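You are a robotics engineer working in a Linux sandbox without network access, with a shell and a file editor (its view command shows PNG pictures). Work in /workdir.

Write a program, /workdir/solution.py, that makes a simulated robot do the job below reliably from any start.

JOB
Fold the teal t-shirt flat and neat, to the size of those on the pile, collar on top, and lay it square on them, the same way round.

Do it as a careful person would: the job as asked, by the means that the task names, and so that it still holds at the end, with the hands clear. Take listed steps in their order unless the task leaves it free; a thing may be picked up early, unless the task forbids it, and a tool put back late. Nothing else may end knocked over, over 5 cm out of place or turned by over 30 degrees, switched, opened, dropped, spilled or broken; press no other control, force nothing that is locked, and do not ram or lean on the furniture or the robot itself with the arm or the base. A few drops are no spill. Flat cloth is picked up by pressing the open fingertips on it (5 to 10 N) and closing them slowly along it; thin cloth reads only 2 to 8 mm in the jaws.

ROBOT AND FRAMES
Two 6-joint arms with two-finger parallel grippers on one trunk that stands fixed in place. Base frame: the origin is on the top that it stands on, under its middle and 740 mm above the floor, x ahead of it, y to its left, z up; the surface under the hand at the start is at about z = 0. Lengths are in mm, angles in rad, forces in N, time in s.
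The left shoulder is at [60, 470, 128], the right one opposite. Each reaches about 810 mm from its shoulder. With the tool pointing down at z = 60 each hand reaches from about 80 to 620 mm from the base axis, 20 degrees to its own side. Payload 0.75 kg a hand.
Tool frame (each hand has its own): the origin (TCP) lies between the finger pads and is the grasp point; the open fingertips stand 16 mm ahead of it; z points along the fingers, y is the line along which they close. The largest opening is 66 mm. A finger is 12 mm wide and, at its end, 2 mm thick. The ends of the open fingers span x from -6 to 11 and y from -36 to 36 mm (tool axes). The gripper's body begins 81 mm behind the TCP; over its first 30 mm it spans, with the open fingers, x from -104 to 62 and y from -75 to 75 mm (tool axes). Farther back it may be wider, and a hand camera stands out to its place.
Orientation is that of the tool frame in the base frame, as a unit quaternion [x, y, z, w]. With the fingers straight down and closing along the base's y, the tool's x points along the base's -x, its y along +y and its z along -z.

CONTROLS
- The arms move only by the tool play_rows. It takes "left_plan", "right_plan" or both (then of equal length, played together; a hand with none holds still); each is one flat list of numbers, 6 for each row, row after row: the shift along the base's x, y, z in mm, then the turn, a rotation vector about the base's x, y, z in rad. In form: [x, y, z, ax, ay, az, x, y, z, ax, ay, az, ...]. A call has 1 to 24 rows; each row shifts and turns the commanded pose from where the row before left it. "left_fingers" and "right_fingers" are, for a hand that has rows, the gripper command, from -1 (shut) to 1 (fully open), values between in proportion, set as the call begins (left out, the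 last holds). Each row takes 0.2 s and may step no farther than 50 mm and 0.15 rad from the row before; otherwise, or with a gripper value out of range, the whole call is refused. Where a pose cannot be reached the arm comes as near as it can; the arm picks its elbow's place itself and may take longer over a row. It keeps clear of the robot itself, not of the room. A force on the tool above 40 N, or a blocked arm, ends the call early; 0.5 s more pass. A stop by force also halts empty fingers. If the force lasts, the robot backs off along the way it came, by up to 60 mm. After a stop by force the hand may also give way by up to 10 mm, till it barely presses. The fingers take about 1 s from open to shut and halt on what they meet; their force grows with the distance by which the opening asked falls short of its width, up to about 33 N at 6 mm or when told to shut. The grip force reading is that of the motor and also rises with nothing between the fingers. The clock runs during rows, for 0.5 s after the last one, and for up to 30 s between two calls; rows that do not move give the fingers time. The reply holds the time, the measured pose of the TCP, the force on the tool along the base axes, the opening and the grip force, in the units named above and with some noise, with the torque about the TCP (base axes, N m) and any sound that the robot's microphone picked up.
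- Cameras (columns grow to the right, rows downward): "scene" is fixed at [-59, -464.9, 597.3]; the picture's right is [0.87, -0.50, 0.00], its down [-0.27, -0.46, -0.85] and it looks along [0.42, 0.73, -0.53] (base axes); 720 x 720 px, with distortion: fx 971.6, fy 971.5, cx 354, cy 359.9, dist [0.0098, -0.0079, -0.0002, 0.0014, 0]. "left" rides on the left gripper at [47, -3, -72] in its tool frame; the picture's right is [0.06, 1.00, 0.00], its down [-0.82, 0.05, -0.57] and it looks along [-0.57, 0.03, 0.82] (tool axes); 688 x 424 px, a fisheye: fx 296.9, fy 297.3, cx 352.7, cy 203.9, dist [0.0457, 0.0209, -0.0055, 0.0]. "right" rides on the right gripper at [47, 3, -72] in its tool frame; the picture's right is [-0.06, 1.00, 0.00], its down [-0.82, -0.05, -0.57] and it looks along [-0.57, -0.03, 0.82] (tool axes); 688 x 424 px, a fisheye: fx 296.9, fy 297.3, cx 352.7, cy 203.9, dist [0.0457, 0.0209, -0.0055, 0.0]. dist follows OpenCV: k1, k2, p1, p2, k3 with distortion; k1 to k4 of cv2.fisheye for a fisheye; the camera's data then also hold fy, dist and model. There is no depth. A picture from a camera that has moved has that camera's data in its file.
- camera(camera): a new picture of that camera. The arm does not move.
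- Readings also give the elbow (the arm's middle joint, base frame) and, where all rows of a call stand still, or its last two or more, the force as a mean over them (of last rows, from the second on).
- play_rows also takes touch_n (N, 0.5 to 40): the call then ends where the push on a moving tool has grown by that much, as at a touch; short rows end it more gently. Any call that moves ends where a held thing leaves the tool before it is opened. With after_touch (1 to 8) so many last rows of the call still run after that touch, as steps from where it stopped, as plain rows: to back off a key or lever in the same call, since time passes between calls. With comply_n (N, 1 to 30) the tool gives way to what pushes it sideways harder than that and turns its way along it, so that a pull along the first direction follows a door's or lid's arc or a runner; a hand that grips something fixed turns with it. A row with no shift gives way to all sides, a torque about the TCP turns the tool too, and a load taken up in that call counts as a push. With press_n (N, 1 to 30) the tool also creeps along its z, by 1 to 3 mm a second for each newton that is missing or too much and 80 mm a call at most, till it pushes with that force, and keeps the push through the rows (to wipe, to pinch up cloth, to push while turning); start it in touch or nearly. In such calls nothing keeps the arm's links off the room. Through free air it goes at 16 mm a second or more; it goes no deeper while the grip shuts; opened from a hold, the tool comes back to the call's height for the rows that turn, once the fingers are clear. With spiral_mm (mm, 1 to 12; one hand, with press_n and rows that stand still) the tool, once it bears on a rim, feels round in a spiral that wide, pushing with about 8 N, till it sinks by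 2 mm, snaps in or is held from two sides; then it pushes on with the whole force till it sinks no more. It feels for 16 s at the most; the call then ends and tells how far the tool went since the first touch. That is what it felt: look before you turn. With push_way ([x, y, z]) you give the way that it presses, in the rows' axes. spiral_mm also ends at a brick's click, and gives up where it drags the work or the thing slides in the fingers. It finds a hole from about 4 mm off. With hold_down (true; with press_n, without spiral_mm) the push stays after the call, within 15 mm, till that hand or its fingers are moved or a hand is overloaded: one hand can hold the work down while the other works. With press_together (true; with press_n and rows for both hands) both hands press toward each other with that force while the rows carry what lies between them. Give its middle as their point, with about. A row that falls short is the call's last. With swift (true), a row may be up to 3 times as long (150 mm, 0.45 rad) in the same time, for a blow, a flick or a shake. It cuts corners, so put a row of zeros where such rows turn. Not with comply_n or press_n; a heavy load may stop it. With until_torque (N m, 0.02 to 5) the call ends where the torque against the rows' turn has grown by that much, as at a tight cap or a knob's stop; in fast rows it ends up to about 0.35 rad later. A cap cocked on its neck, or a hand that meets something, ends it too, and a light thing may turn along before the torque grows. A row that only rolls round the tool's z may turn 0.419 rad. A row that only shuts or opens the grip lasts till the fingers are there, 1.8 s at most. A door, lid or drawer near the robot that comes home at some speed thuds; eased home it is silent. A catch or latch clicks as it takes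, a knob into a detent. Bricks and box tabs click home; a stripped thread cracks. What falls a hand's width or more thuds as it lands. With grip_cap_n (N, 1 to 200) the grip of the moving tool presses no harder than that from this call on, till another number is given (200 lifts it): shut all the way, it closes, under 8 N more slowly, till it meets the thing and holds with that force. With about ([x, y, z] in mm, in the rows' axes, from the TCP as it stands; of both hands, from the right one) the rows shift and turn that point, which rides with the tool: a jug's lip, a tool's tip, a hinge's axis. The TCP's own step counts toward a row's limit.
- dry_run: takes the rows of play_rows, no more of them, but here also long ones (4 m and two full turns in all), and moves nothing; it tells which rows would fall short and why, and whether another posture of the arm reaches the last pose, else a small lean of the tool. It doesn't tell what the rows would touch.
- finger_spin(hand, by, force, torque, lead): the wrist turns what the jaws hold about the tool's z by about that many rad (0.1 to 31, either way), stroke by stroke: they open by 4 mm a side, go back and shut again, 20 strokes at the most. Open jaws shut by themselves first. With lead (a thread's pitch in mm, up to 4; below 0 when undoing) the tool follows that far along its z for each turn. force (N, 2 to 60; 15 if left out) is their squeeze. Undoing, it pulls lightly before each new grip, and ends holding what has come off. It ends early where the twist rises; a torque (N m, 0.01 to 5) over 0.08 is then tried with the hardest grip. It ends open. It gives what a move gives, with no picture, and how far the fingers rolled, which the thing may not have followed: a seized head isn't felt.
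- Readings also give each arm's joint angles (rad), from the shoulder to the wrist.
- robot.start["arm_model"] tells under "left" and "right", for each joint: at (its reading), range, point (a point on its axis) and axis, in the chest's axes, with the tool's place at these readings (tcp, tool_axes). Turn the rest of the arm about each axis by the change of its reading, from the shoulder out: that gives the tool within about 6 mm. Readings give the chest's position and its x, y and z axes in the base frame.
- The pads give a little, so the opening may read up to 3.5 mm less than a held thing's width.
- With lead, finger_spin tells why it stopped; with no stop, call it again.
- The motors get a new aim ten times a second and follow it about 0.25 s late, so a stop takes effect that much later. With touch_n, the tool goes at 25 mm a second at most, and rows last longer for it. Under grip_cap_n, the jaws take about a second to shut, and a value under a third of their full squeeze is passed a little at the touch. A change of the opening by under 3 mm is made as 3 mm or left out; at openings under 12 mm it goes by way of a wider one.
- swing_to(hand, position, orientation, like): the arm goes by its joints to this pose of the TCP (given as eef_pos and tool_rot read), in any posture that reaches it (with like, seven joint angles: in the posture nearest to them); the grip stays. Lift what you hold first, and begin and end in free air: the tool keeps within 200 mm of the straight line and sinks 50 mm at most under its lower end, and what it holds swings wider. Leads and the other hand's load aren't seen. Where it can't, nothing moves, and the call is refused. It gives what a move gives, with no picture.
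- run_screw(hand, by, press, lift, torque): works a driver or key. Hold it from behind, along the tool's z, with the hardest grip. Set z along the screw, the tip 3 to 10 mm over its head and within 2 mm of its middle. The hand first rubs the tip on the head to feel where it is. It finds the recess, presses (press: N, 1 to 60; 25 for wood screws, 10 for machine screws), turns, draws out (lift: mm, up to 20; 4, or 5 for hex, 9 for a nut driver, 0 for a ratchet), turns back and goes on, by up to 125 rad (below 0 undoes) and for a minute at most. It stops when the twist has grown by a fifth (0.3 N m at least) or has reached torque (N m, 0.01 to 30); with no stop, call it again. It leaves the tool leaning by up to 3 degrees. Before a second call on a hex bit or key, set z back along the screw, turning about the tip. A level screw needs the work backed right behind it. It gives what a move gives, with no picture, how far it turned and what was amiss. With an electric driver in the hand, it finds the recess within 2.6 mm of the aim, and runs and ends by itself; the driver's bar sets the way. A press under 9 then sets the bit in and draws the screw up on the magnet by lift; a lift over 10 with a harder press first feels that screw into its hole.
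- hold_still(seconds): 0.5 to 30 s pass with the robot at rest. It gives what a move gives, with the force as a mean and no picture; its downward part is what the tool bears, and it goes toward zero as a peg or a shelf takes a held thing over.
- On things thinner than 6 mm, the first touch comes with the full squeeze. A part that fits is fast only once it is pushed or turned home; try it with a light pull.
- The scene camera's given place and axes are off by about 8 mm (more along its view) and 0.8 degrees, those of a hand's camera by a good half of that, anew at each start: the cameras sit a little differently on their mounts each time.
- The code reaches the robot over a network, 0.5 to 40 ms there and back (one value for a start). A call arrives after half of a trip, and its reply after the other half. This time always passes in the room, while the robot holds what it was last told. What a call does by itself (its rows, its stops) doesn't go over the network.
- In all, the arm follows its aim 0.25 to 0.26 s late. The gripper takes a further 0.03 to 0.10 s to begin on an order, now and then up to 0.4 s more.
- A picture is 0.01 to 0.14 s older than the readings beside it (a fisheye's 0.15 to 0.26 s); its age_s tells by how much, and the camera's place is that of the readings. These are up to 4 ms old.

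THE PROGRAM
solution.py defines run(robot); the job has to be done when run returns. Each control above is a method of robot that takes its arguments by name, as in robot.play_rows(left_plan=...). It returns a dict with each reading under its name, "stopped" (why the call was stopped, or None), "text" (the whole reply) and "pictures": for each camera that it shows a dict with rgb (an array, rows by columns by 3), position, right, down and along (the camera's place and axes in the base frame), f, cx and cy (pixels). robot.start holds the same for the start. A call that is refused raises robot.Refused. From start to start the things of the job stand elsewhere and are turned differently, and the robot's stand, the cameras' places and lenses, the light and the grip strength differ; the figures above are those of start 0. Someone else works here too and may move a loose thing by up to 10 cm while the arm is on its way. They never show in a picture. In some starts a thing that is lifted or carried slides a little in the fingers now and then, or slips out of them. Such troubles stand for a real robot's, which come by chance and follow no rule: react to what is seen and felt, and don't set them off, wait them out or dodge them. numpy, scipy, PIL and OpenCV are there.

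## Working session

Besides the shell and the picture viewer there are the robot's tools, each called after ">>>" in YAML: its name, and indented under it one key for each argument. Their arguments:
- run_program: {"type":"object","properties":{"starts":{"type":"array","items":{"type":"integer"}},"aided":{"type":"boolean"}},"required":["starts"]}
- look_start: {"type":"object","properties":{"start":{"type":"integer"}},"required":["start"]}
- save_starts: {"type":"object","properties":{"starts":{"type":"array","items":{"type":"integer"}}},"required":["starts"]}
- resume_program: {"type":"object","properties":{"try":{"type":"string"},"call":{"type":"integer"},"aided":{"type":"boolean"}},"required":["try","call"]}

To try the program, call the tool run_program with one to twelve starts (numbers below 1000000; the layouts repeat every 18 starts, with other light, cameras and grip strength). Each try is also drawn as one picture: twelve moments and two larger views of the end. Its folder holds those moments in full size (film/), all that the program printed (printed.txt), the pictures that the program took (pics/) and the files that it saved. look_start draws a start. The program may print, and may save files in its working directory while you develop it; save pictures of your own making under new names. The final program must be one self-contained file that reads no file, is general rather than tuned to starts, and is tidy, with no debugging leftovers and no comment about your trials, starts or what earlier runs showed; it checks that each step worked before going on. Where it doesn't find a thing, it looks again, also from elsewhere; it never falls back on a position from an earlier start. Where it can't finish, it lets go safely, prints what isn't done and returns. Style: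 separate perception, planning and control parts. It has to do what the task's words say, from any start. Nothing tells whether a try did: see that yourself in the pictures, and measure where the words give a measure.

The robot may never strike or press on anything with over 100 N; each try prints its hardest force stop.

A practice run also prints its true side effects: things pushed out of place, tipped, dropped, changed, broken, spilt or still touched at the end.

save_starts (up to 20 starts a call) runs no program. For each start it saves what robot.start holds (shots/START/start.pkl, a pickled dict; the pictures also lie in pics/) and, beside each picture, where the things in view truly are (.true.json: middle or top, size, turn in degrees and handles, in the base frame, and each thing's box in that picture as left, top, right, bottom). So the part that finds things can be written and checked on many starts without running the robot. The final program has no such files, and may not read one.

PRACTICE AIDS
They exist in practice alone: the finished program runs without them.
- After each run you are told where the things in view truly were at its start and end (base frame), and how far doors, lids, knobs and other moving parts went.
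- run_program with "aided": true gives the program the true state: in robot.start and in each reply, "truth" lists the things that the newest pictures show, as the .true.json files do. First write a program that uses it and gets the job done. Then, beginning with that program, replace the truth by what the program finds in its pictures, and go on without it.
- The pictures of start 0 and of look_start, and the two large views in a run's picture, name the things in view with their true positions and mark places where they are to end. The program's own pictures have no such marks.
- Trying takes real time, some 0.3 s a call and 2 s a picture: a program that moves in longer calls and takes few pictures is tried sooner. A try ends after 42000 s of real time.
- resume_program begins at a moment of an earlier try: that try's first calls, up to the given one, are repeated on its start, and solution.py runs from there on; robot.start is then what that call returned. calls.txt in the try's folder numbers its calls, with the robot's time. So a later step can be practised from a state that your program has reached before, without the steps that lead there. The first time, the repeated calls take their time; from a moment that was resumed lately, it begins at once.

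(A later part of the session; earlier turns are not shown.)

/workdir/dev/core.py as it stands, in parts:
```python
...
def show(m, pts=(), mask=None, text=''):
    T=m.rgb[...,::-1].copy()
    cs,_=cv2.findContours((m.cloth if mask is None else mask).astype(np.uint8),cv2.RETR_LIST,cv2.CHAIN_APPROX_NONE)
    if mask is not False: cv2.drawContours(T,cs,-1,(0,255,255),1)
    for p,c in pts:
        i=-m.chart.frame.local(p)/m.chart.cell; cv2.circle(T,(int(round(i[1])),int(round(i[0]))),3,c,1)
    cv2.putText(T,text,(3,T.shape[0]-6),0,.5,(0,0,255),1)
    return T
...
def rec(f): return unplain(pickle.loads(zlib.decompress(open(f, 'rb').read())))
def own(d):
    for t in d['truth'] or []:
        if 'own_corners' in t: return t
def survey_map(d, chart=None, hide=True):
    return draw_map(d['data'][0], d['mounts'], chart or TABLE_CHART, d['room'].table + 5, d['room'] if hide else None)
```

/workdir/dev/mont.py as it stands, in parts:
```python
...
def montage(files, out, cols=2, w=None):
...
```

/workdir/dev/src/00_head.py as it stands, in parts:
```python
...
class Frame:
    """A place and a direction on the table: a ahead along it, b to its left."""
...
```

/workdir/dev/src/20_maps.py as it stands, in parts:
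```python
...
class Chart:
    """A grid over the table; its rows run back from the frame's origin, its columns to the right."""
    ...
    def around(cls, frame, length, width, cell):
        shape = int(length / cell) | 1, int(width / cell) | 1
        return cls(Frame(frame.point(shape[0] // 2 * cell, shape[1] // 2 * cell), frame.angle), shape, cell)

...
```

>>> run_program:
  starts: [0,1,2,4,6,7,9,11,12,13,15,16]
  aided: true

```text
start 0: the program ran to its end; ended at 156 s after 92 calls; force stops 0; side effects: none; picture: runs/008_start0/film.png
truly, at the start (base frame, mm): teal t-shirt middle [312.0, 22.0, 24.0], its own corners (two of the hem, then the upper outer ends) [[281.0, 36.0, 1.0], [272.0, 12.0, 1.0], [329.0, -67.0, 1.0], [214.0, 90.0, 1.0]], the middle of its top edge [322.0, 68.0, 1.0], 25% lying open; folded teal t-shirt middle [137.0, -228.0, 49.0]; folded teal t-shirt middle [143.0, -226.0, 29.0]; folded teal t-shirt middle [135.0, -223.0, 9.0]; lint roller middle [503.0, 508.0, 25.0], turned -78.0 degrees
truly, at the end (base frame, mm): teal t-shirt middle [317.0, 83.0, 10.0], its own corners (two of the hem, then the upper outer ends) [[96.0, 117.0, 1.0], [110.0, 32.0, 7.0], [430.0, 105.0, 22.0], [400.0, 55.0, 0.0]], the middle of its top edge [513.0, 104.0, 3.0], 48% lying open; folded teal t-shirt middle [137.0, -228.0, 49.0]; folded teal t-shirt middle [143.0, -226.0, 29.0]; folded teal t-shirt middle [135.0, -223.0, 9.0]; sticky notes middle [565.0, -501.0, 5.0], turned -95.0 degrees

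start 1: the program ran to its end; ended at 169 s after 92 calls; force stops 0; side effects: none; picture: runs/008_start1/film.png
truly, at the start (base frame, mm): teal t-shirt middle [338.0, 93.0, 20.0], its own corners (two of the hem, then the upper outer ends) [[315.0, 118.0, -3.0], [298.0, 100.0, -3.0], [320.0, 5.0, -4.0], [275.0, 194.0, -4.0]], the middle of its top edge [366.0, 133.0, -3.0], 25% lying open; folded teal t-shirt middle [158.0, -179.0, 44.0]; folded teal t-shirt middle [164.0, -180.0, 24.0]; folded teal t-shirt middle [157.0, -175.0, 5.0]; lint roller middle [554.0, 510.0, 21.0], turned -86.0 degrees
truly, at the end (base frame, mm): teal t-shirt middle [320.0, 76.0, 3.0], its own corners (two of the hem, then the upper outer ends) [[94.0, 137.0, -3.0], [102.0, 39.0, -3.0], [425.0, 104.0, 0.0], [390.0, 30.0, -4.0]], the middle of its top edge [521.0, 79.0, -3.0], 55% lying open; folded teal t-shirt middle [158.0, -179.0, 44.0]; folded teal t-shirt middle [164.0, -180.0, 24.0]; folded teal t-shirt middle [157.0, -175.0, 5.0]; sticky notes middle [489.0, -498.0, 0.0], turned -103.0 degrees

start 2: the program ran to its end; ended at 163 s after 93 calls; force stops 0; side effects: none; picture: runs/008_start2/film.png
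truly, at the start (base frame, mm): teal t-shirt middle [220.0, 99.0, 19.0], its own corners (two of the hem, then the upper outer ends) [[187.0, 108.0, -5.0], [182.0, 83.0, -5.0], [250.0, 14.0, -5.0], [113.0, 152.0, -5.0]], the middle of its top edge [223.0, 147.0, -5.0], 25% lying open; folded teal t-shirt middle [119.0, -206.0, 43.0]; folded teal t-shirt middle [125.0, -204.0, 23.0]; folded teal t-shirt middle [117.0, -201.0, 3.0]; lint roller middle [466.0, 535.0, 19.0], turned -76.0 degrees
truly, at the end (base frame, mm): teal t-shirt middle [404.0, 69.0, 2.0], its own corners (two of the hem, then the upper outer ends) [[441.0, 291.0, -5.0], [349.0, 287.0, -5.0], [434.0, -44.0, 8.0], [377.0, -34.0, -5.0]], the middle of its top edge [418.0, -125.0, -5.0], 52% lying open; folded teal t-shirt middle [119.0, -206.0, 43.0]; folded teal t-shirt middle [125.0, -204.0, 23.0]; folded teal t-shirt middle [117.0, -201.0, 3.0]; sticky notes middle [567.0, -470.0, -1.0], turned -93.0 degrees

start 4: the program ran to its end; ended at 146 s after 88 calls; force stops 0; side effects: none; picture: runs/008_start4/film.png
truly, at the start (base frame, mm): teal t-shirt middle [330.0, 46.0, 23.0], its own corners (two of the hem, then the upper outer ends) [[301.0, 64.0, -1.0], [290.0, 41.0, -1.0], [338.0, -44.0, -1.0], [241.0, 125.0, -1.0]], the middle of its top edge [346.0, 91.0, -1.0], 25% lying open; folded teal t-shirt middle [182.0, -222.0, 47.0]; folded teal t-shirt middle [188.0, -221.0, 27.0]; folded teal t-shirt middle [181.0, -217.0, 7.0]; lint roller middle [597.0, 482.0, 23.0], turned -91.0 degrees
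truly, at the end (base frame, mm): teal t-shirt middle [406.0, 74.0, 8.0], its own corners (two of the hem, then the upper outer ends) [[428.0, 294.0, -1.0], [347.0, 277.0, 10.0], [441.0, -39.0, 10.0], [362.0, -28.0, -1.0]], the middle of its top edge [397.0, -120.0, -1.0], 51% lying open; folded teal t-shirt middle [182.0, -222.0, 47.0]; folded teal t-shirt middle [188.0, -221.0, 27.0]; folded teal t-shirt middle [181.0, -217.0, 7.0]; sticky notes middle [448.0, -517.0, 3.0], turned -108.0 degrees

start 6: the program ran to its end; ended at 161 s after 92 calls; force stops 0; side effects: none; picture: runs/008_start6/film.png
truly, at the start (base frame, mm): teal t-shirt middle [305.0, 108.0, 24.0], its own corners (two of the hem, then the upper outer ends) [[279.0, 130.0, 1.0], [264.0, 109.0, 1.0], [297.0, 17.0, 0.0], [230.0, 200.0, 0.0]], the middle of its top edge [327.0, 150.0, 1.0], 25% lying open; lint roller middle [495.0, 583.0, 25.0], turned -81.0 degrees; folded teal t-shirt middle [103.0, -166.0, 48.0]; folded teal t-shirt middle [109.0, -166.0, 28.0]; folded teal t-shirt middle [102.0, -161.0, 9.0]
truly, at the end (base frame, mm): teal t-shirt middle [385.0, 111.0, 5.0], its own corners (two of the hem, then the upper outer ends) [[273.0, 341.0, 6.0], [456.0, 316.0, 9.0], [371.0, -11.0, 12.0], [212.0, 43.0, 0.0]], the middle of its top edge [399.0, -84.0, 1.0], 74% lying open; folded teal t-shirt middle [103.0, -166.0, 48.0]; folded teal t-shirt middle [109.0, -166.0, 28.0]; sticky notes middle [507.0, -427.0, 4.0], turned -98.0 degrees; folded teal t-shirt middle [102.0, -161.0, 9.0]

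start 7: the program ran to its end; ended at 100 s after 58 calls; force stops 0; side effects: lab tee is still touched; picture: runs/008_start7/film.png
truly, at the start (base frame, mm): teal t-shirt middle [219.0, 73.0, 22.0], its own corners (two of the hem, then the upper outer ends) [[196.0, 98.0, -2.0], [179.0, 79.0, -2.0], [201.0, -16.0, -2.0], [156.0, 173.0, -2.0]], the middle of its top edge [247.0, 112.0, -2.0], 25% lying open; folded teal t-shirt middle [202.0, -238.0, 46.0]; folded teal t-shirt middle [208.0, -238.0, 26.0]; folded teal t-shirt middle [201.0, -233.0, 6.0]; lint roller middle [472.0, 559.0, 22.0], turned -78.0 degrees
truly, at the end (base frame, mm): teal t-shirt middle [514.0, 149.0, 153.0], its own corners (two of the hem, then the upper outer ends) [[506.0, 280.0, 379.0], [522.0, -7.0, 342.0], [517.0, -16.0, 1.0], [528.0, 291.0, 45.0]], the middle of its top edge [474.0, 165.0, -2.0], 17% lying open; lint roller middle [472.0, 559.0, 22.0], turned -78.0 degrees
B a move was stopped: stopped in row 7 (right hand): the arm was blocked; the commanded pose is now the measured one

start 9: the program ran to its end; ended at 15 s after 13 calls; force stops 0; side effects: none; picture: runs/008_start9/film.png
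truly, at the start (base frame, mm): teal t-shirt middle [335.0, 42.0, 25.0], its own corners (two of the hem, then the upper outer ends) [[303.0, 54.0, 1.0], [296.0, 30.0, 1.0], [359.0, -45.0, 1.0], [233.0, 103.0, 1.0]], the middle of its top edge [342.0, 89.0, 1.0], 25% lying open; folded teal t-shirt middle [85.0, -235.0, 49.0]; folded teal t-shirt middle [91.0, -238.0, 29.0]; folded teal t-shirt middle [87.0, -231.0, 9.0]
truly, at the end (base frame, mm): teal t-shirt middle [335.0, 42.0, 25.0], its own corners (two of the hem, then the upper outer ends) [[303.0, 54.0, 1.0], [296.0, 30.0, 1.0], [359.0, -45.0, 1.0], [233.0, 103.0, 1.0]], the middle of its top edge [342.0, 89.0, 1.0], 25% lying open; folded teal t-shirt middle [85.0, -235.0, 49.0]; folded teal t-shirt middle [91.0, -238.0, 29.0]; folded teal t-shirt middle [87.0, -231.0, 9.0]
 no folded shirt in view

start 11: the program ran to its end; ended at 155 s after 90 calls; force stops 0; side effects: none; picture: runs/008_start11/film.png
truly, at the start (base frame, mm): teal t-shirt middle [327.0, 42.0, 22.0], its own corners (two of the hem, then the upper outer ends) [[301.0, 64.0, -1.0], [286.0, 43.0, -1.0], [322.0, -48.0, -2.0], [250.0, 133.0, -2.0]], the middle of its top edge [349.0, 85.0, -1.0], 25% lying open; folded teal t-shirt middle [103.0, -193.0, 46.0]; folded teal t-shirt middle [109.0, -195.0, 26.0]; lint roller middle [592.0, 510.0, 23.0], turned -89.0 degrees; folded teal t-shirt middle [104.0, -188.0, 7.0]
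truly, at the end (base frame, mm): teal t-shirt middle [323.0, 74.0, 4.0], its own corners (two of the hem, then the upper outer ends) [[98.0, 112.0, -1.0], [109.0, 3.0, -1.0], [433.0, 99.0, 6.0], [412.0, 27.0, -2.0]], the middle of its top edge [519.0, 99.0, 0.0], 57% lying open; folded teal t-shirt middle [103.0, -193.0, 46.0]; folded teal t-shirt middle [109.0, -195.0, 26.0]; folded teal t-shirt middle [104.0, -188.0, 7.0]; sticky notes middle [463.0, -492.0, 2.0], turned -106.0 degrees

start 12: the program ran to its end; ended at 158 s after 92 calls; force stops 0; side effects: none; picture: runs/008_start12/film.png
truly, at the start (base frame, mm): teal t-shirt middle [327.0, 69.0, 19.0], its own corners (two of the hem, then the upper outer ends) [[304.0, 94.0, -4.0], [287.0, 75.0, -4.0], [311.0, -20.0, -5.0], [261.0, 168.0, -5.0]], the middle of its top edge [354.0, 109.0, -4.0], 25% lying open; folded teal t-shirt middle [131.0, -211.0, 43.0]; folded teal t-shirt middle [136.0, -214.0, 23.0]; folded teal t-shirt middle [132.0, -207.0, 4.0]; lint roller middle [582.0, 495.0, 20.0], turned -91.0 degrees
truly, at the end (base frame, mm): teal t-shirt middle [403.0, 55.0, 3.0], its own corners (two of the hem, then the upper outer ends) [[405.0, 257.0, -4.0], [376.0, 276.0, -4.0], [415.0, -58.0, 4.0], [388.0, -29.0, -5.0]], the middle of its top edge [402.0, -140.0, -4.0], 54% lying open; folded teal t-shirt middle [131.0, -211.0, 43.0]; folded teal t-shirt middle [136.0, -214.0, 23.0]; folded teal t-shirt middle [132.0, -207.0, 4.0]; sticky notes middle [418.0, -502.0, -1.0], turned -108.0 degrees

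start 13: the program ran to its end; ended at 166 s after 90 calls; force stops 0; side effects: none; picture: runs/008_start13/film.png
truly, at the start (base frame, mm): teal t-shirt middle [286.0, -5.0, 24.0], its own corners (two of the hem, then the upper outer ends) [[261.0, 18.0, 1.0], [245.0, -2.0, 1.0], [275.0, -95.0, 0.0], [215.0, 90.0, 0.0]], the middle of its top edge [310.0, 36.0, 1.0], 25% lying open; folded teal t-shirt middle [135.0, -244.0, 48.0]; folded teal t-shirt middle [141.0, -246.0, 28.0]; folded teal t-shirt middle [136.0, -239.0, 9.0]; sticky notes middle [394.0, -594.0, 4.0], turned -110.0 degrees; lint roller middle [591.0, 396.0, 25.0], turned -93.0 degrees
truly, at the end (base frame, mm): teal t-shirt middle [408.0, 55.0, 10.0], its own corners (two of the hem, then the upper outer ends) [[373.0, 245.0, 1.0], [370.0, 282.0, 1.0], [452.0, -38.0, 14.0], [371.0, -53.0, 2.0]], the middle of its top edge [395.0, -143.0, 5.0], 51% lying open; folded teal t-shirt middle [135.0, -244.0, 48.0]; folded teal t-shirt middle [141.0, -246.0, 28.0]; folded teal t-shirt middle [136.0, -239.0, 9.0]; sticky notes middle [394.0, -594.0, 4.0], turned -110.0 degrees

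start 15: the program ran to its end; ended at 154 s after 89 calls; force stops 0; side effects: none; picture: runs/008_start15/film.png
truly, at the start (base frame, mm): teal t-shirt middle [342.0, 35.0, 22.0], its own corners (two of the hem, then the upper outer ends) [[313.0, 53.0, -1.0], [302.0, 30.0, -1.0], [350.0, -55.0, -2.0], [253.0, 114.0, -2.0]], the middle of its top edge [358.0, 80.0, -1.0], 25% lying open; folded teal t-shirt middle [95.0, -226.0, 46.0]; folded teal t-shirt middle [100.0, -229.0, 26.0]; folded teal t-shirt middle [97.0, -221.0, 7.0]
truly, at the end (base frame, mm): teal t-shirt middle [381.0, 99.0, 7.0], its own corners (two of the hem, then the upper outer ends) [[267.0, 297.0, 0.0], [423.0, 320.0, 4.0], [360.0, 9.0, 27.0], [237.0, 30.0, 7.0]], the middle of its top edge [425.0, -89.0, 0.0], 70% lying open; folded teal t-shirt middle [95.0, -226.0, 46.0]; folded teal t-shirt middle [100.0, -229.0, 26.0]; folded teal t-shirt middle [97.0, -221.0, 7.0]; sticky notes middle [475.0, -536.0, 2.0], turned -104.0 degrees

start 16: the program ran to its end; ended at 146 s after 87 calls; force stops 0; side effects: none; picture: runs/008_start16/film.png
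truly, at the start (base frame, mm): teal t-shirt middle [266.0, 68.0, 23.0], its own corners (two of the hem, then the upper outer ends) [[236.0, 85.0, -1.0], [225.0, 62.0, -1.0], [275.0, -22.0, -1.0], [175.0, 145.0, -1.0]], the middle of its top edge [280.0, 113.0, -1.0], 25% lying open; folded teal t-shirt middle [154.0, -261.0, 47.0]; folded teal t-shirt middle [160.0, -263.0, 27.0]; folded teal t-shirt middle [154.0, -257.0, 7.0]; lint roller middle [551.0, 468.0, 24.0], turned -86.0 degrees
truly, at the end (base frame, mm): teal t-shirt middle [377.0, 99.0, 5.0], its own corners (two of the hem, then the upper outer ends) [[270.0, 297.0, 0.0], [434.0, 322.0, 4.0], [372.0, -3.0, 19.0], [276.0, 34.0, -1.0]], the middle of its top edge [417.0, -91.0, 2.0], 72% lying open; folded teal t-shirt middle [154.0, -261.0, 47.0]; folded teal t-shirt middle [160.0, -263.0, 27.0]; folded teal t-shirt middle [154.0, -257.0, 7.0]; sticky notes middle [487.0, -540.0, 3.0], turned -103.0 degrees
```

```bash
cd /workdir; cat dev/mont.py; ls runs/008_start0; cat > dev/t3.py <<'E'
exec(open('/workdir/dev/core.py').read())
run,pat=sys.argv[1:3]; ims=[]
ch=Chart.around(Frame(np.array([320.0,90.0]),0.0),580,620,1.3)
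for f in sorted(glob.glob(f'/workdir/runs/{run}_start*/*{pat}.pkl'),key=lambda f:(int(f.split('start')[1].split('/')[0]),f)):
    if len(sys.argv)>3 and f.split('start')[1].split('/')[0] not in sys.argv[3:]: continue
    d=rec(f); m=survey_map(d,ch,False); t=own(d)
    pts=[(np.array(c[:2]),(0,0,255)) for c in t['own_corners']+[t['neck']]] if t else []
    ims.append(show(m,pts,False,f.split('start')[1]))
montage(ims,'/workdir/tmp/m.jpg',4 if len(ims)>6 else 3 if len(ims)>4 else 2,477 if len(ims)>6 else 600)
E
python3 dev/t3.py 008 J_survey
```

```text
import sys, cv2, numpy as np, os
def montage(files, out, cols=2, w=None):
    ims=[]
    for f in files:
        im=cv2.imread(f) if isinstance(f,str) else f
        if w: im=cv2.resize(im,(w,int(im.shape[0]*w/im.shape[1])),interpolation=cv2.INTER_AREA if w<im.shape[1] else cv2.INTER_CUBIC)
        if isinstance(f,str): cv2.putText(im,os.path.basename(f)[:-4],(4,14),0,0.5,(0,0,255),1)
        ims.append(im)
    H=max(i.shape[0] for i in ims); W=max(i.shape[1] for i in ims)
    rows=(len(ims)+cols-1)//cols
    M=np.zeros((rows*H,cols*W,3),np.uint8)
    for k,i in enumerate(ims): M[(k//cols)*H:(k//cols)*H+i.shape[0],(k%cols)*W:(k%cols)*W+i.shape[1]]=i
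    cv2.imwrite(out,M,[cv2.IMWRITE_JPEG_QUALITY,90])
if __name__=='__main__':
    montage(sys.argv[3:],'/workdir/tmp/m.jpg',int(sys.argv[1]),int(sys.argv[2]) or None)
001__first.pkl
002__pile.pkl
003_A_survey.pkl
004_A_aim.pkl
005_A_aim.pkl
006_A_closeup.pkl
007_B_survey.pkl
008_B_aim.pkl
009_B_aim.pkl
010_B_closeup.pkl
010_B_scene86.1.jpg
011_J_survey.pkl
012_J_aim.pkl
013_J_aim.pkl
014_J_closeup.pkl
014_J_scene133.4.jpg
014_J_scene136.6.jpg
015_K_survey.pkl
calls.txt
film
film.png
log.txt
pics
printed.txt
solution.pyTraceback (most recent call last):
  File "/workdir/dev/t3.py", line 8, in <module>
    ims.append(show(m,pts,False,f.split('start')[1]))
               ~~~~^^^^^^^^^^^^^^^^^^^^^^^^^^^^^^^^^
  File "<string>", line 8, in show
AttributeError: 'bool' object has no attribute 'astype'
```

View /workdir/tmp/m.jpg

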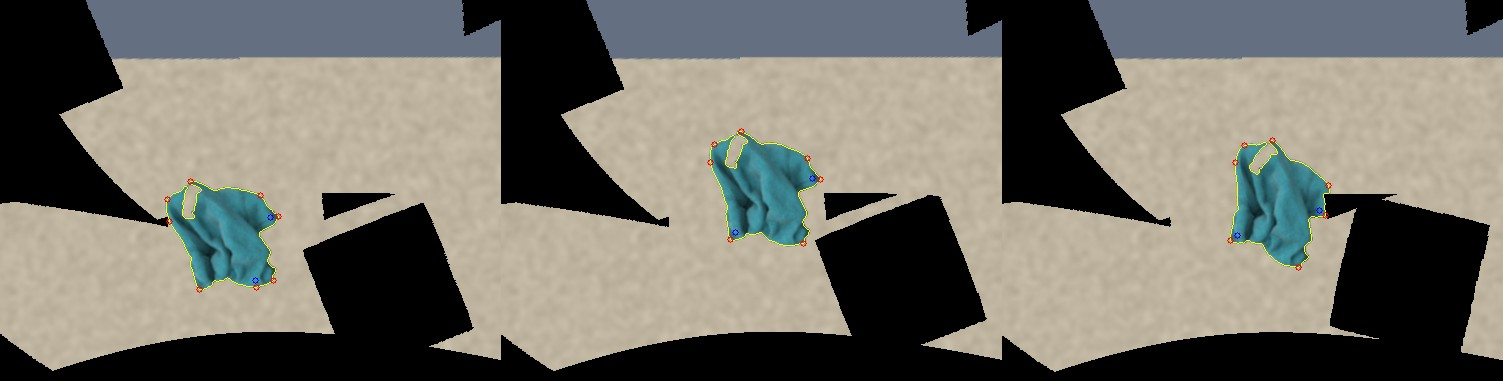

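```bash
cd /workdir && python3 - <<'E'
s=open('dev/core.py').read()
s=s.replace("""    cs,_=cv2.findContours((m.cloth if mask is None else mask).astype(np.uint8),cv2.RETR_LIST,cv2.CHAIN_APPROX_NONE)
    if mask is not False: cv2.drawContours(T,cs,-1,(0,255,255),1)""","""    if mask is not False: cv2.drawContours(T,cv2.findContours((m.cloth if mask is None else mask).astype(np.uint8),cv2.RETR_LIST,cv2.CHAIN_APPROX_NONE)[0],-1,(0,255,255),1)""")
open('dev/core.py','w').write(s)
E
python3 dev/t3.py 008 J_survey
```

```text
(no output)
```

View /workdir/tmp/m.jpg

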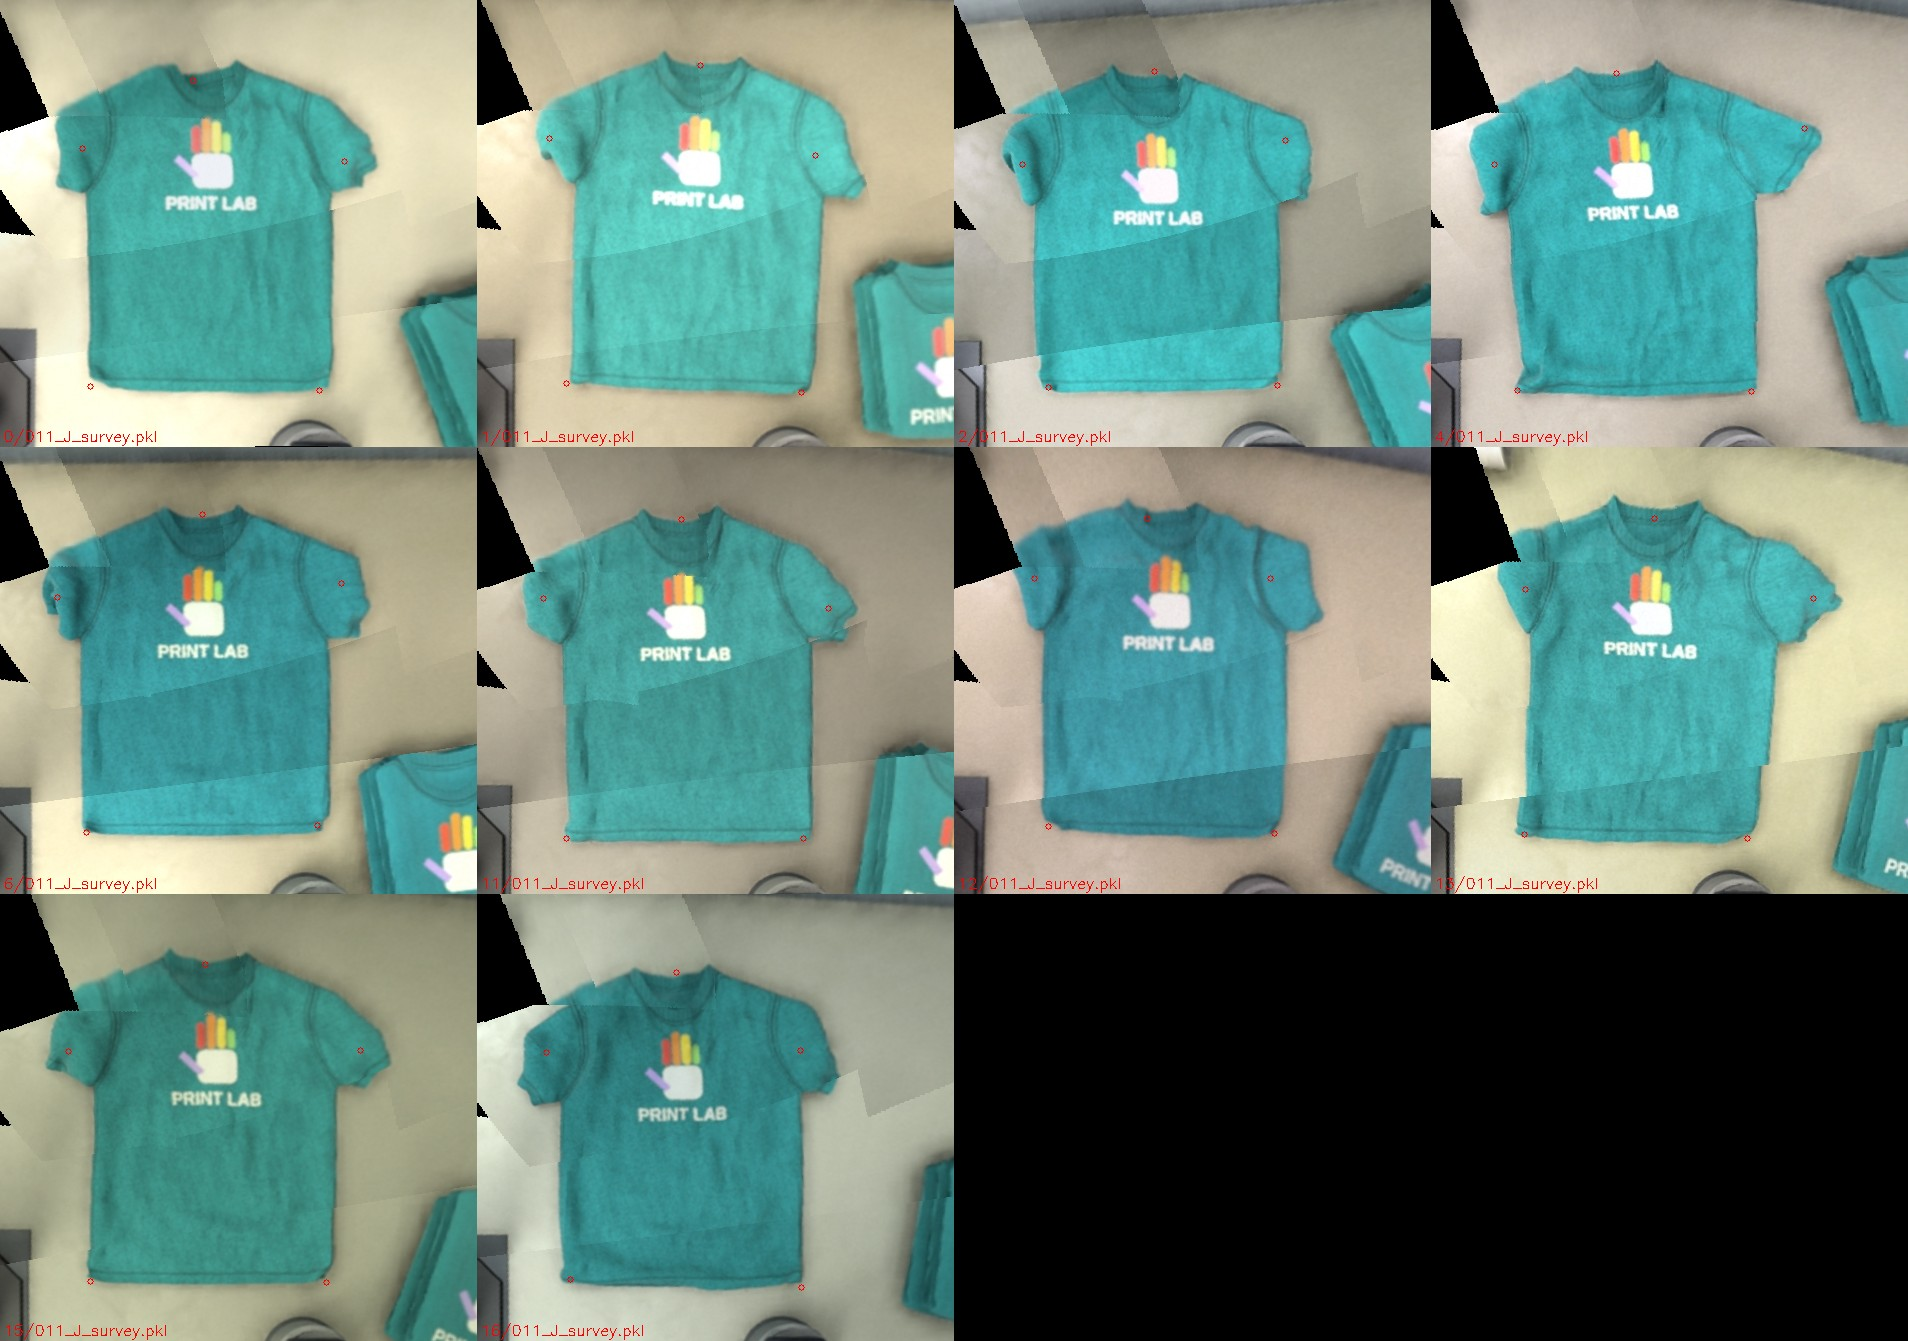

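```bash
cd /workdir && python3 dev/t3.py 008 K_survey
```

```text
(no output)
```

View /workdir/tmp/m.jpg

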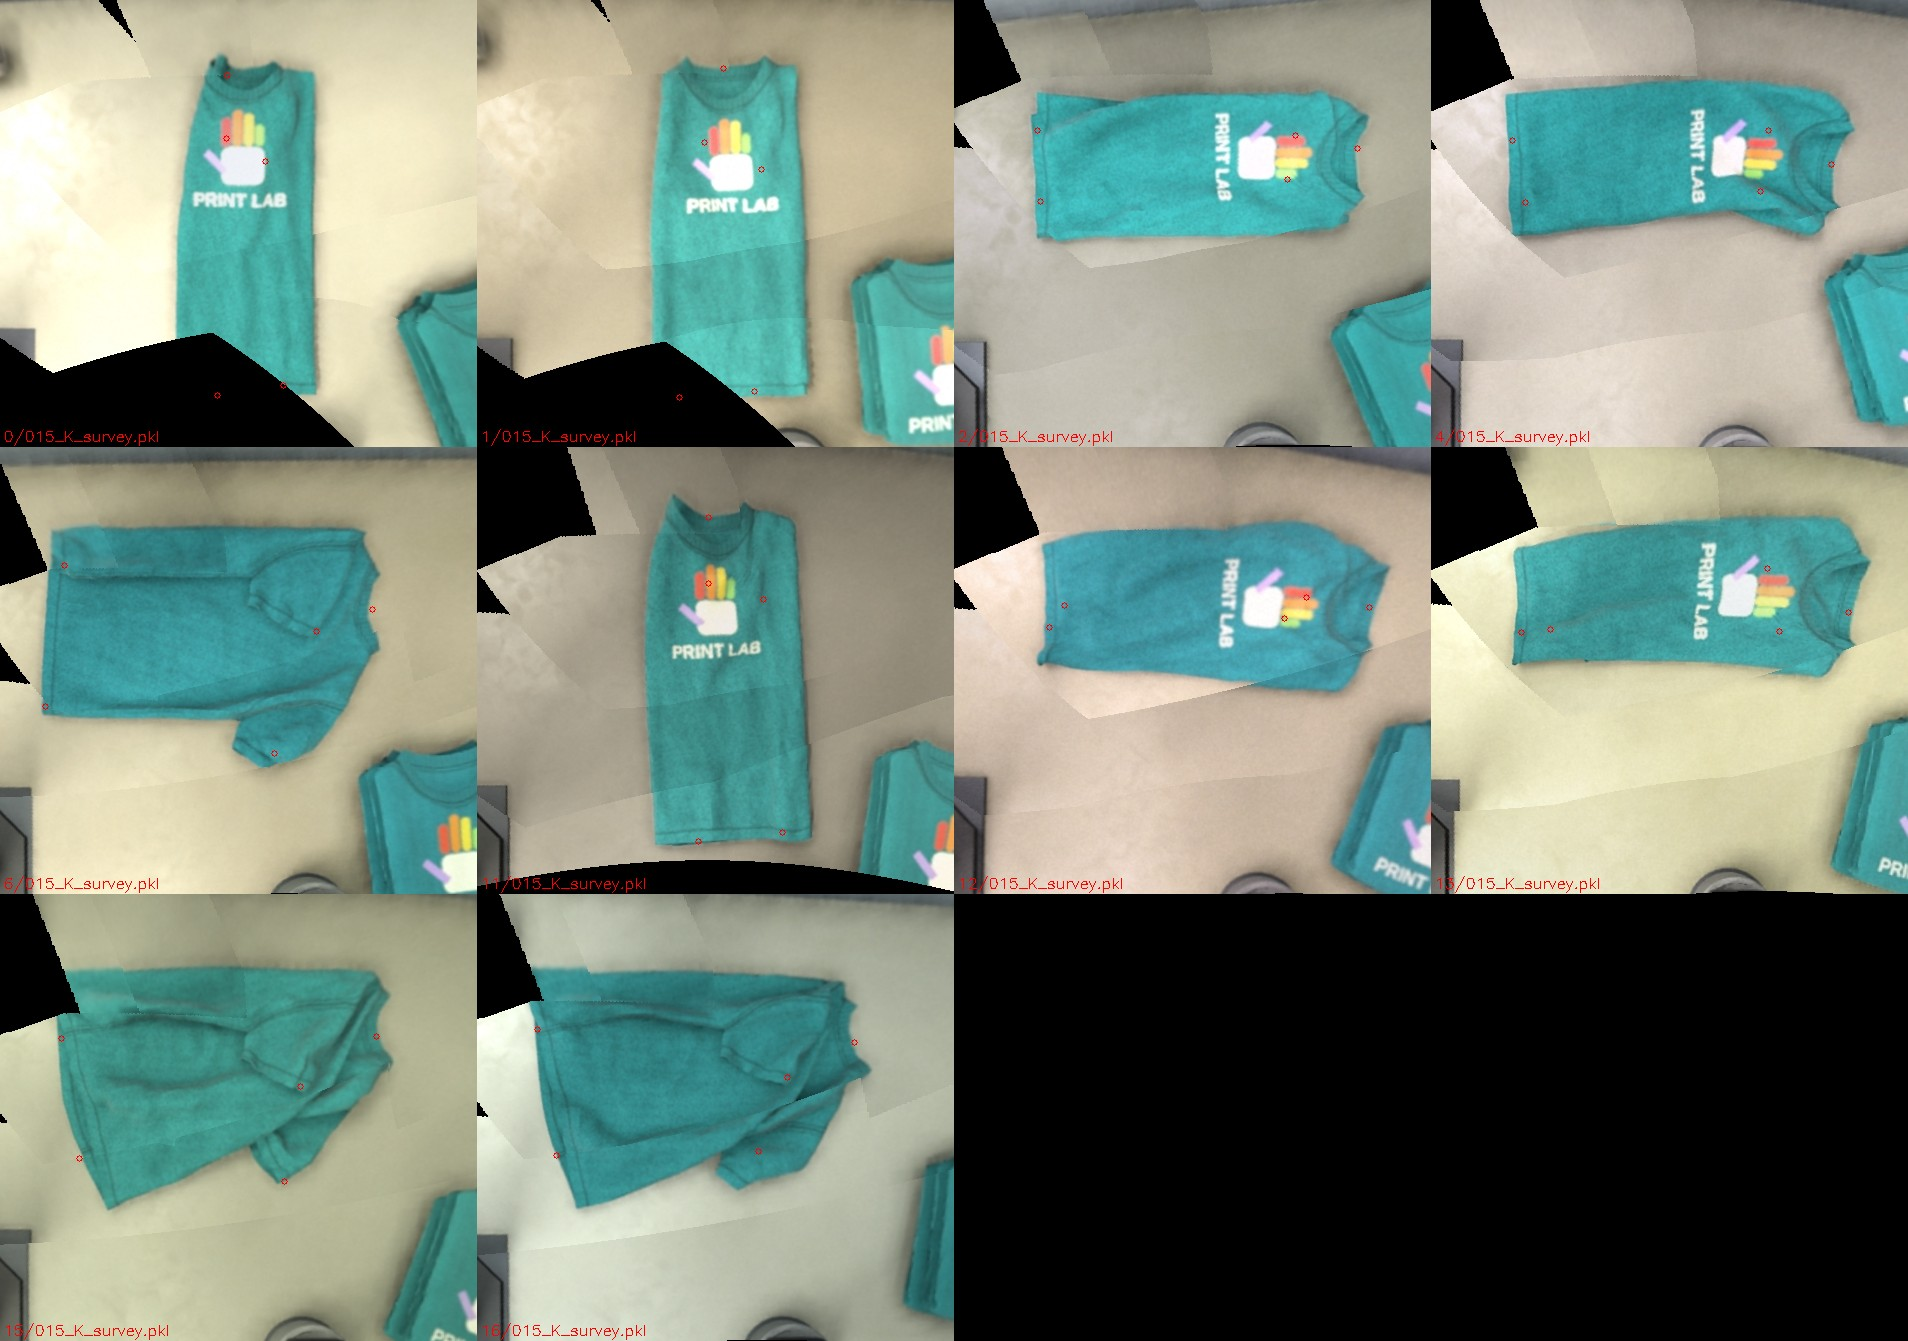

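```bash
cd /workdir/runs && cat 008_start1/log.txt | cut -c1-230; echo; tail -12 008_start7/log.txt | cut -c1-250; cat 008_start9/log.txt; grep -h -A1 sleeve 008_start*/log.txt | grep -v cost | tr '\n' ' ' | cut -c1-1500
```

```text
variant {'close': 'v', 'inset': 2, 'open': 30} {'lay': 'long', 'close': 90, 'inset': 10, 'open': 32, 'turn': 185}
 first t=11.8 w=22
 pile t=21.0 w=46
0.0 Frame(origin=array([611.9, -37.4]), angle=np.float64(-3.5)) Frame(origin=array([ 160.5, -186.2]), angle=np.float64(5.128092625409595)) 210.7309452721306 177.11682789611103 49.82944490909034
A survey t=30.1 w=59 open=0.25 top=65.0 own=[[315, 118, -3], [298, 100, -3], [320, 5, -4], [275, 194, -4]] neck=[366.0, 133.0, -3.0]
sleeve [276.6 178.5] [275. 194.]
sleeve [320.3 -14.1] [320.   5.]
A cost 66
A aim t=41.7 w=72 left shift=[0. 1.] differs=0.016
A aim t=41.7 w=74 right shift=[-5.  3.] differs=0.071
A pressed t=45.5 w=143 | l [277 179   0] e=[-1.8 -0.  -0.2] yaw=10 tilt=[0 0] g=43.0 F=[0 0 4] | r [315 -11   0] e=[ 0.7  2.3 -0.7] yaw=190 tilt=[0 0] g=42.8 F=[0 1 8]
A shut t=52.1 w=365 | l [277 179   0] e=[-1.8 -1.  -1.3] yaw=10 tilt=[0 0] g=5.5 F=[-1  0  7] | r [315 -11   0] e=[-1.4  4.6 -0.5] yaw=190 tilt=[0 1] g=4.2 F=[2 6 9]
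A lifted t=53.0 w=390 | l [277 179   0] e=[-6.7  6.3 19.8] yaw=10 tilt=[-1  1] g=5.2 F=[ 0  1 -3] | r [315 -11   0] e=[-3.8 -5.7 12.5] yaw=190 tilt=[-1 -2] g=4.2 F=[ 0  0 -4]
A closeup t=53.0 w=394
A at t=56.9 w=455 | l [180 355 370] e=[ 7.1 -9.7 12.2] yaw=10 tilt=[ 9 -2] g=5.2 F=[ 2 -3  4] | r [180 -95 370] e=[ 6.3  9.8 15.5] yaw=190 tilt=[ 1 10] g=4.2 F=[2 4 2]
A at t=61.0 w=508 | l [450 355  35] e=[-14.6  -0.1  -4.2] yaw=10 tilt=[-1  0] g=5.2 F=[-5 -2  0] | r [450 -95  35] e=[-13.5   3.   -1.4] yaw=190 tilt=[-1  0] g=4.2 F=[-7 -4  0]
B survey t=77.8 w=545 open=0.71 top=24.0 own=[[187, 273, -3], [211, -15, -3], [480, -84, -4], [465, 366, 7]] neck=[391.0, 132.0, -1.0]
hem 289.105713154695 135.55285659007546 neck 535
B cost 648
B aim t=86.4 w=555 left shift=[-2.  3.] differs=0.009
B aim t=86.4 w=556 right shift=[ 1. -1.] differs=0.006
B pressed t=90.2 w=571 | l [189 259  -2] e=[ 0.  -0.4  2.6] yaw=-87 tilt=[0 0] g=30.0 F=[ 0 -1  3] | r [206 -18  -2] e=[0.5 1.1 1.6] yaw=-87 tilt=[0 0] g=29.8 F=[0 1 7]
B shut t=92.8 w=602 | l [189 259  -2] e=[ 0.7 -1.6  0.1] yaw=-87 tilt=[0 0] g=1.7 F=[0 0 8] | r [206 -18  -2] e=[5.  0.6 1.3] yaw=-88 tilt=[0 1] g=2.1 F=[2 2 8]
B lifted t=93.7 w=619 | l [189 259  -2] e=[-2.8  5.2 27. ] yaw=-87 tilt=[-1  1] g=1.7 F=[ 0 -1 -4] | r [206 -18  -2] e=[ 0.1 -6.1 16.5] yaw=-88 tilt=[-1 -2] g=2.1 F=[ 1  0 -5]
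B closeup t=93.7 w=622
B at t=98.4 w=676 | l [530 266 448] e=[ 2.9 -6.7  4.4] yaw=-91 tilt=[ 48 -10] g=1.7 F=[1 0 3] | r [530  -6 448] e=[ 0.4  7.3 13.5] yaw=-89 tilt=[47 66] g=2.3 F=[1 2 3]
B scene top=485.0 own=[[535, 272, 449], [521, -2, 458], [562, -66, 135], [539, 270, 108]] neck=[534.0, 82.0, 42.0]
B at t=103.6 w=724 | l [130 266  33] e=[ 2.1 -0.3  2.9] yaw=-90 tilt=[30  0] g=1.7 F=[ 0 -1  3] | r [130  -6  33] e=[ 3.1 -0.2  6.7] yaw=-75 tilt=[-1  0] g=2.1 F=[0 2 2]
B at t=104.9 w=740 | l [115 266   8] e=[-1.2  0.7  0.7] yaw=-90 tilt=[31  0] g=1.7 F=[ 0 -1  3] | r [115  -6   8] e=[-1.2 -3.7 -8.4] yaw=-89 tilt=[-10   7] g=2.1 F=[3 8 1]
J survey t=117.9 w=774 open=0.92 top=27.0 own=[[112, 284, 10], [100, -22, 0], [409, -40, -4], [431, 306, -3]] neck=[525.0, 109.0, -3.0]
chest Frame(origin=array([432., 110.]), angle=np.float64(0.0)) 1.045742392539978 hem Frame(origin=array([109.9, 123.7]), angle=-1.7595923760587766) 303.5717163864182
J cost 745
J aim t=130.0 w=787 left shift=[-7.  5.] differs=0.016
J aim t=130.0 w=788 right shift=[5. 2.] differs=0.009
J pressed t=133.7 w=808 | l [498  25  -2] e=[ 1.4 -2.2  1.2] yaw=-182 tilt=[22 -1] g=31.9 F=[0 0 7] | r [115  36  -2] e=[-0.1  1.3  1.4] yaw=-2 tilt=[-9  1] g=32.1 F=[ 1  1 10]
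J shut t=140.3 w=915 | l [498  25  -2] e=[3.7 0.1 1.1] yaw=-182 tilt=[22 -1] g=4.2 F=[-5  7  7] | r [115  36  -2] e=[-0.3  1.2  1.4] yaw=-2 tilt=[-9  1] g=2.5 F=[ 1 -3  8]
J lifted t=141.2 w=929 | l [498  25  -2] e=[-0.7  4.3  7.7] yaw=-182 tilt=[20  1] g=4.2 F=[-2  3 -3] | r [115  36  -2] e=[-1.5 -6.7 13.2] yaw=-2 tilt=[-9 -2] g=2.5 F=[ 1  1 -4]
J closeup t=141.2 w=932
J at t=144.9 w=963 | l [508  20 368] e=[ 2.6 -6.4 18.6] yaw=-180 tilt=[ 41 -41] g=4.0 F=[-3  1  1] | r [108  20 368] e=[ 6.  15.2  2.7] yaw=-1 tilt=[ 0 32] g=2.3 F=[ 2  0 -4]
J scene top=393.0 own=[[106, 52, 141], [105, 27, 318], [438, -12, 247], [429, 35, 66]] neck=[526.0, 11.0, 302.0]
J at t=148.2 w=984 | l [508 185 183] e=[ 1.3 -0.8  2.6] yaw=-180 tilt=[ 9 -1] g=3.8 F=[-1 -1  2] | r [108 185 183] e=[-0.4 -9.1 14.6] yaw=0 tilt=[ 1 41] g=2.3 F=[1 1 3]
J scene top=205.0 own=[[86, 154, -3], [99, 170, 145], [424, 165, 48], [384, 43, 5]] neck=[520.0, 179.0, 103.0]
J at t=151.2 w=1008 | l [508  20  38] e=[-7.8  4.5 -5.6] yaw=-180 tilt=[23 -1] g=3.8 F=[-8 10  1] | r [108  20  38] e=[-5.  -1.8 -8.7] yaw=1 tilt=[ 0 29] g=2.3 F=[ 2  8 -2]
J at t=152.4 w=1020 | l [508   0  14] e=[ 4.5 -1.9  2.8] yaw=-180 tilt=[32 -3] g=3.8 F=[-3  2  2] | r [108   0  14] e=[-0.2 -2.   7.3] yaw=-0 tilt=[-8 23] g=2.3 F=[-1 -5 -1]
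   !! K 163.1 left hand out of reach, approa row 2 (row 2: joint 5 at its end (1 is at the shoulder); short by 8.0 mm and 0.052 rad)
K survey t=168.9 w=1053 open=0.55 top=20.0 own=[[94, 137, -3], [102, 39, -3], [425, 104, 0], [390, 30, -4]] neck=[521.0, 79.0, -3.0]

B cost 631
B aim t=86.3 w=581 left shift=[-1. -2.] differs=0.022
B aim t=86.3 w=582 right shift=[11. -4.] differs=0.026
B pressed t=90.0 w=602 | l [202 262  -3] e=[ 1.9 -2.6  2.5] yaw=-91 tilt=[0 0] g=29.7 F=[-2  1 15] | r [204 -15  -3] e=[ 1.3  5.2 -0.5] yaw=89 tilt=[1 7] g=29.9 F=[-1  1  4]
B shut t=92.7 w=647 | l [202 262  -3] e=[ 3.8 -3.1  3. ] yaw=-91 tilt=[ 1 -1] g=2.4 F=[ 2 -2  7] | r [204 -15  -3] e=[ 2.2  6.9 -0.8] yaw=89 tilt=[1 7] g=2.2 F=[1 1 8]
B lifted t=93.6 w=664 | l [202 262  -3] e=[-0.9  3.2 29.8] yaw=-91 tilt=[0 1] g=2.4 F=[ 0  0 -3] | r [204 -15  -3] e=[-1.3 -0.9 12.6] yaw=89 tilt=[0 5] g=2.2 F=[-1  0 -5]
B closeup t=93.6 w=666
   !! B 98.0 right hand out of reach, appro row 18 (row 18: the arm is stretched; short by 28.0 mm and 0.105 rad)
B at t=98.0 w=711 | l [530 271 447] e=[-63.8  -4.5  18.7] yaw=-91 tilt=[ 39 -16] g=2.4 F=[-5  2 -6] | r [530 -11 447] e=[-77.7   9.1   1.1] yaw=90 tilt=[34 52] g=2.2 F=[0 0 1]
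B scene top=465.0 own=[[466, 276, 453], [463, 7, 415], [448, 9, 78], [533, 302, 126]] neck=[486.0, 191.0, 21.0]
TROUBLE a move was stopped: stopped in row 7 (right hand): the arm was blocked; the commanded pose is now the measured one
B scene top=394.0 own=[[506, 280, 379], [522, -7, 342], [517, -16, 1], [528, 292, 45]] neck=[474.0, 165.0, -2.0]
variant {'close': 'diag', 'inset': 3, 'open': 36} {'lay': 'long', 'close': 0, 'inset': 6, 'open': 32, 'turn': 170}
 first t=11.6 w=18
TROUBLE no folded shirt in view
 scene top=70.0 own=[[303, 54, 1], [296, 30, 1], [359, -45, 1], [233, 103, 1]] neck=[342.0, 89.0, 1.0]
sleeve [229.3  74.9] [214.  90.] sleeve [338.1 -88. ] [329. -67.] -- sleeve [276.6 178.5] [275. 194.] sleeve [320.3 -14.1] [320.   5.] -- sleeve [254.2 120.7] [250. 133.] sleeve [325.7 -62.5] [322. -48.] -- sleeve [269.2 152.7] [261. 168.] sleeve [314.5 -40.6] [311. -20.] -- sleeve [226.9  81.8] [215.  90.] sleeve [ 281.  -110.4] [275. -95.] -- sleeve [261.9 104. ] [253. 114.] sleeve [357.1 -70. ] [350. -55.] -- sleeve [179.1 134.4] [175. 145.] sleeve [277.8 -33.9] [275. -22.] -- sleeve [285.   34.4] [113. 152.]   replaced [122.9 139.7] sleeve [129.5  26.4] [250.  14.]   replaced [254.4   2.1] -- sleeve [244.3 114.1] [241. 125.] sleeve [340.  -63.3] [338. -44.] -- sleeve [230.8 190.7] [230. 200.] sleeve [296.6   4. ] [297.  17.] -- sleeve [149.  140.2] [156. 173.] sleeve [193.7 -49.6] [201. -16.] 
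```

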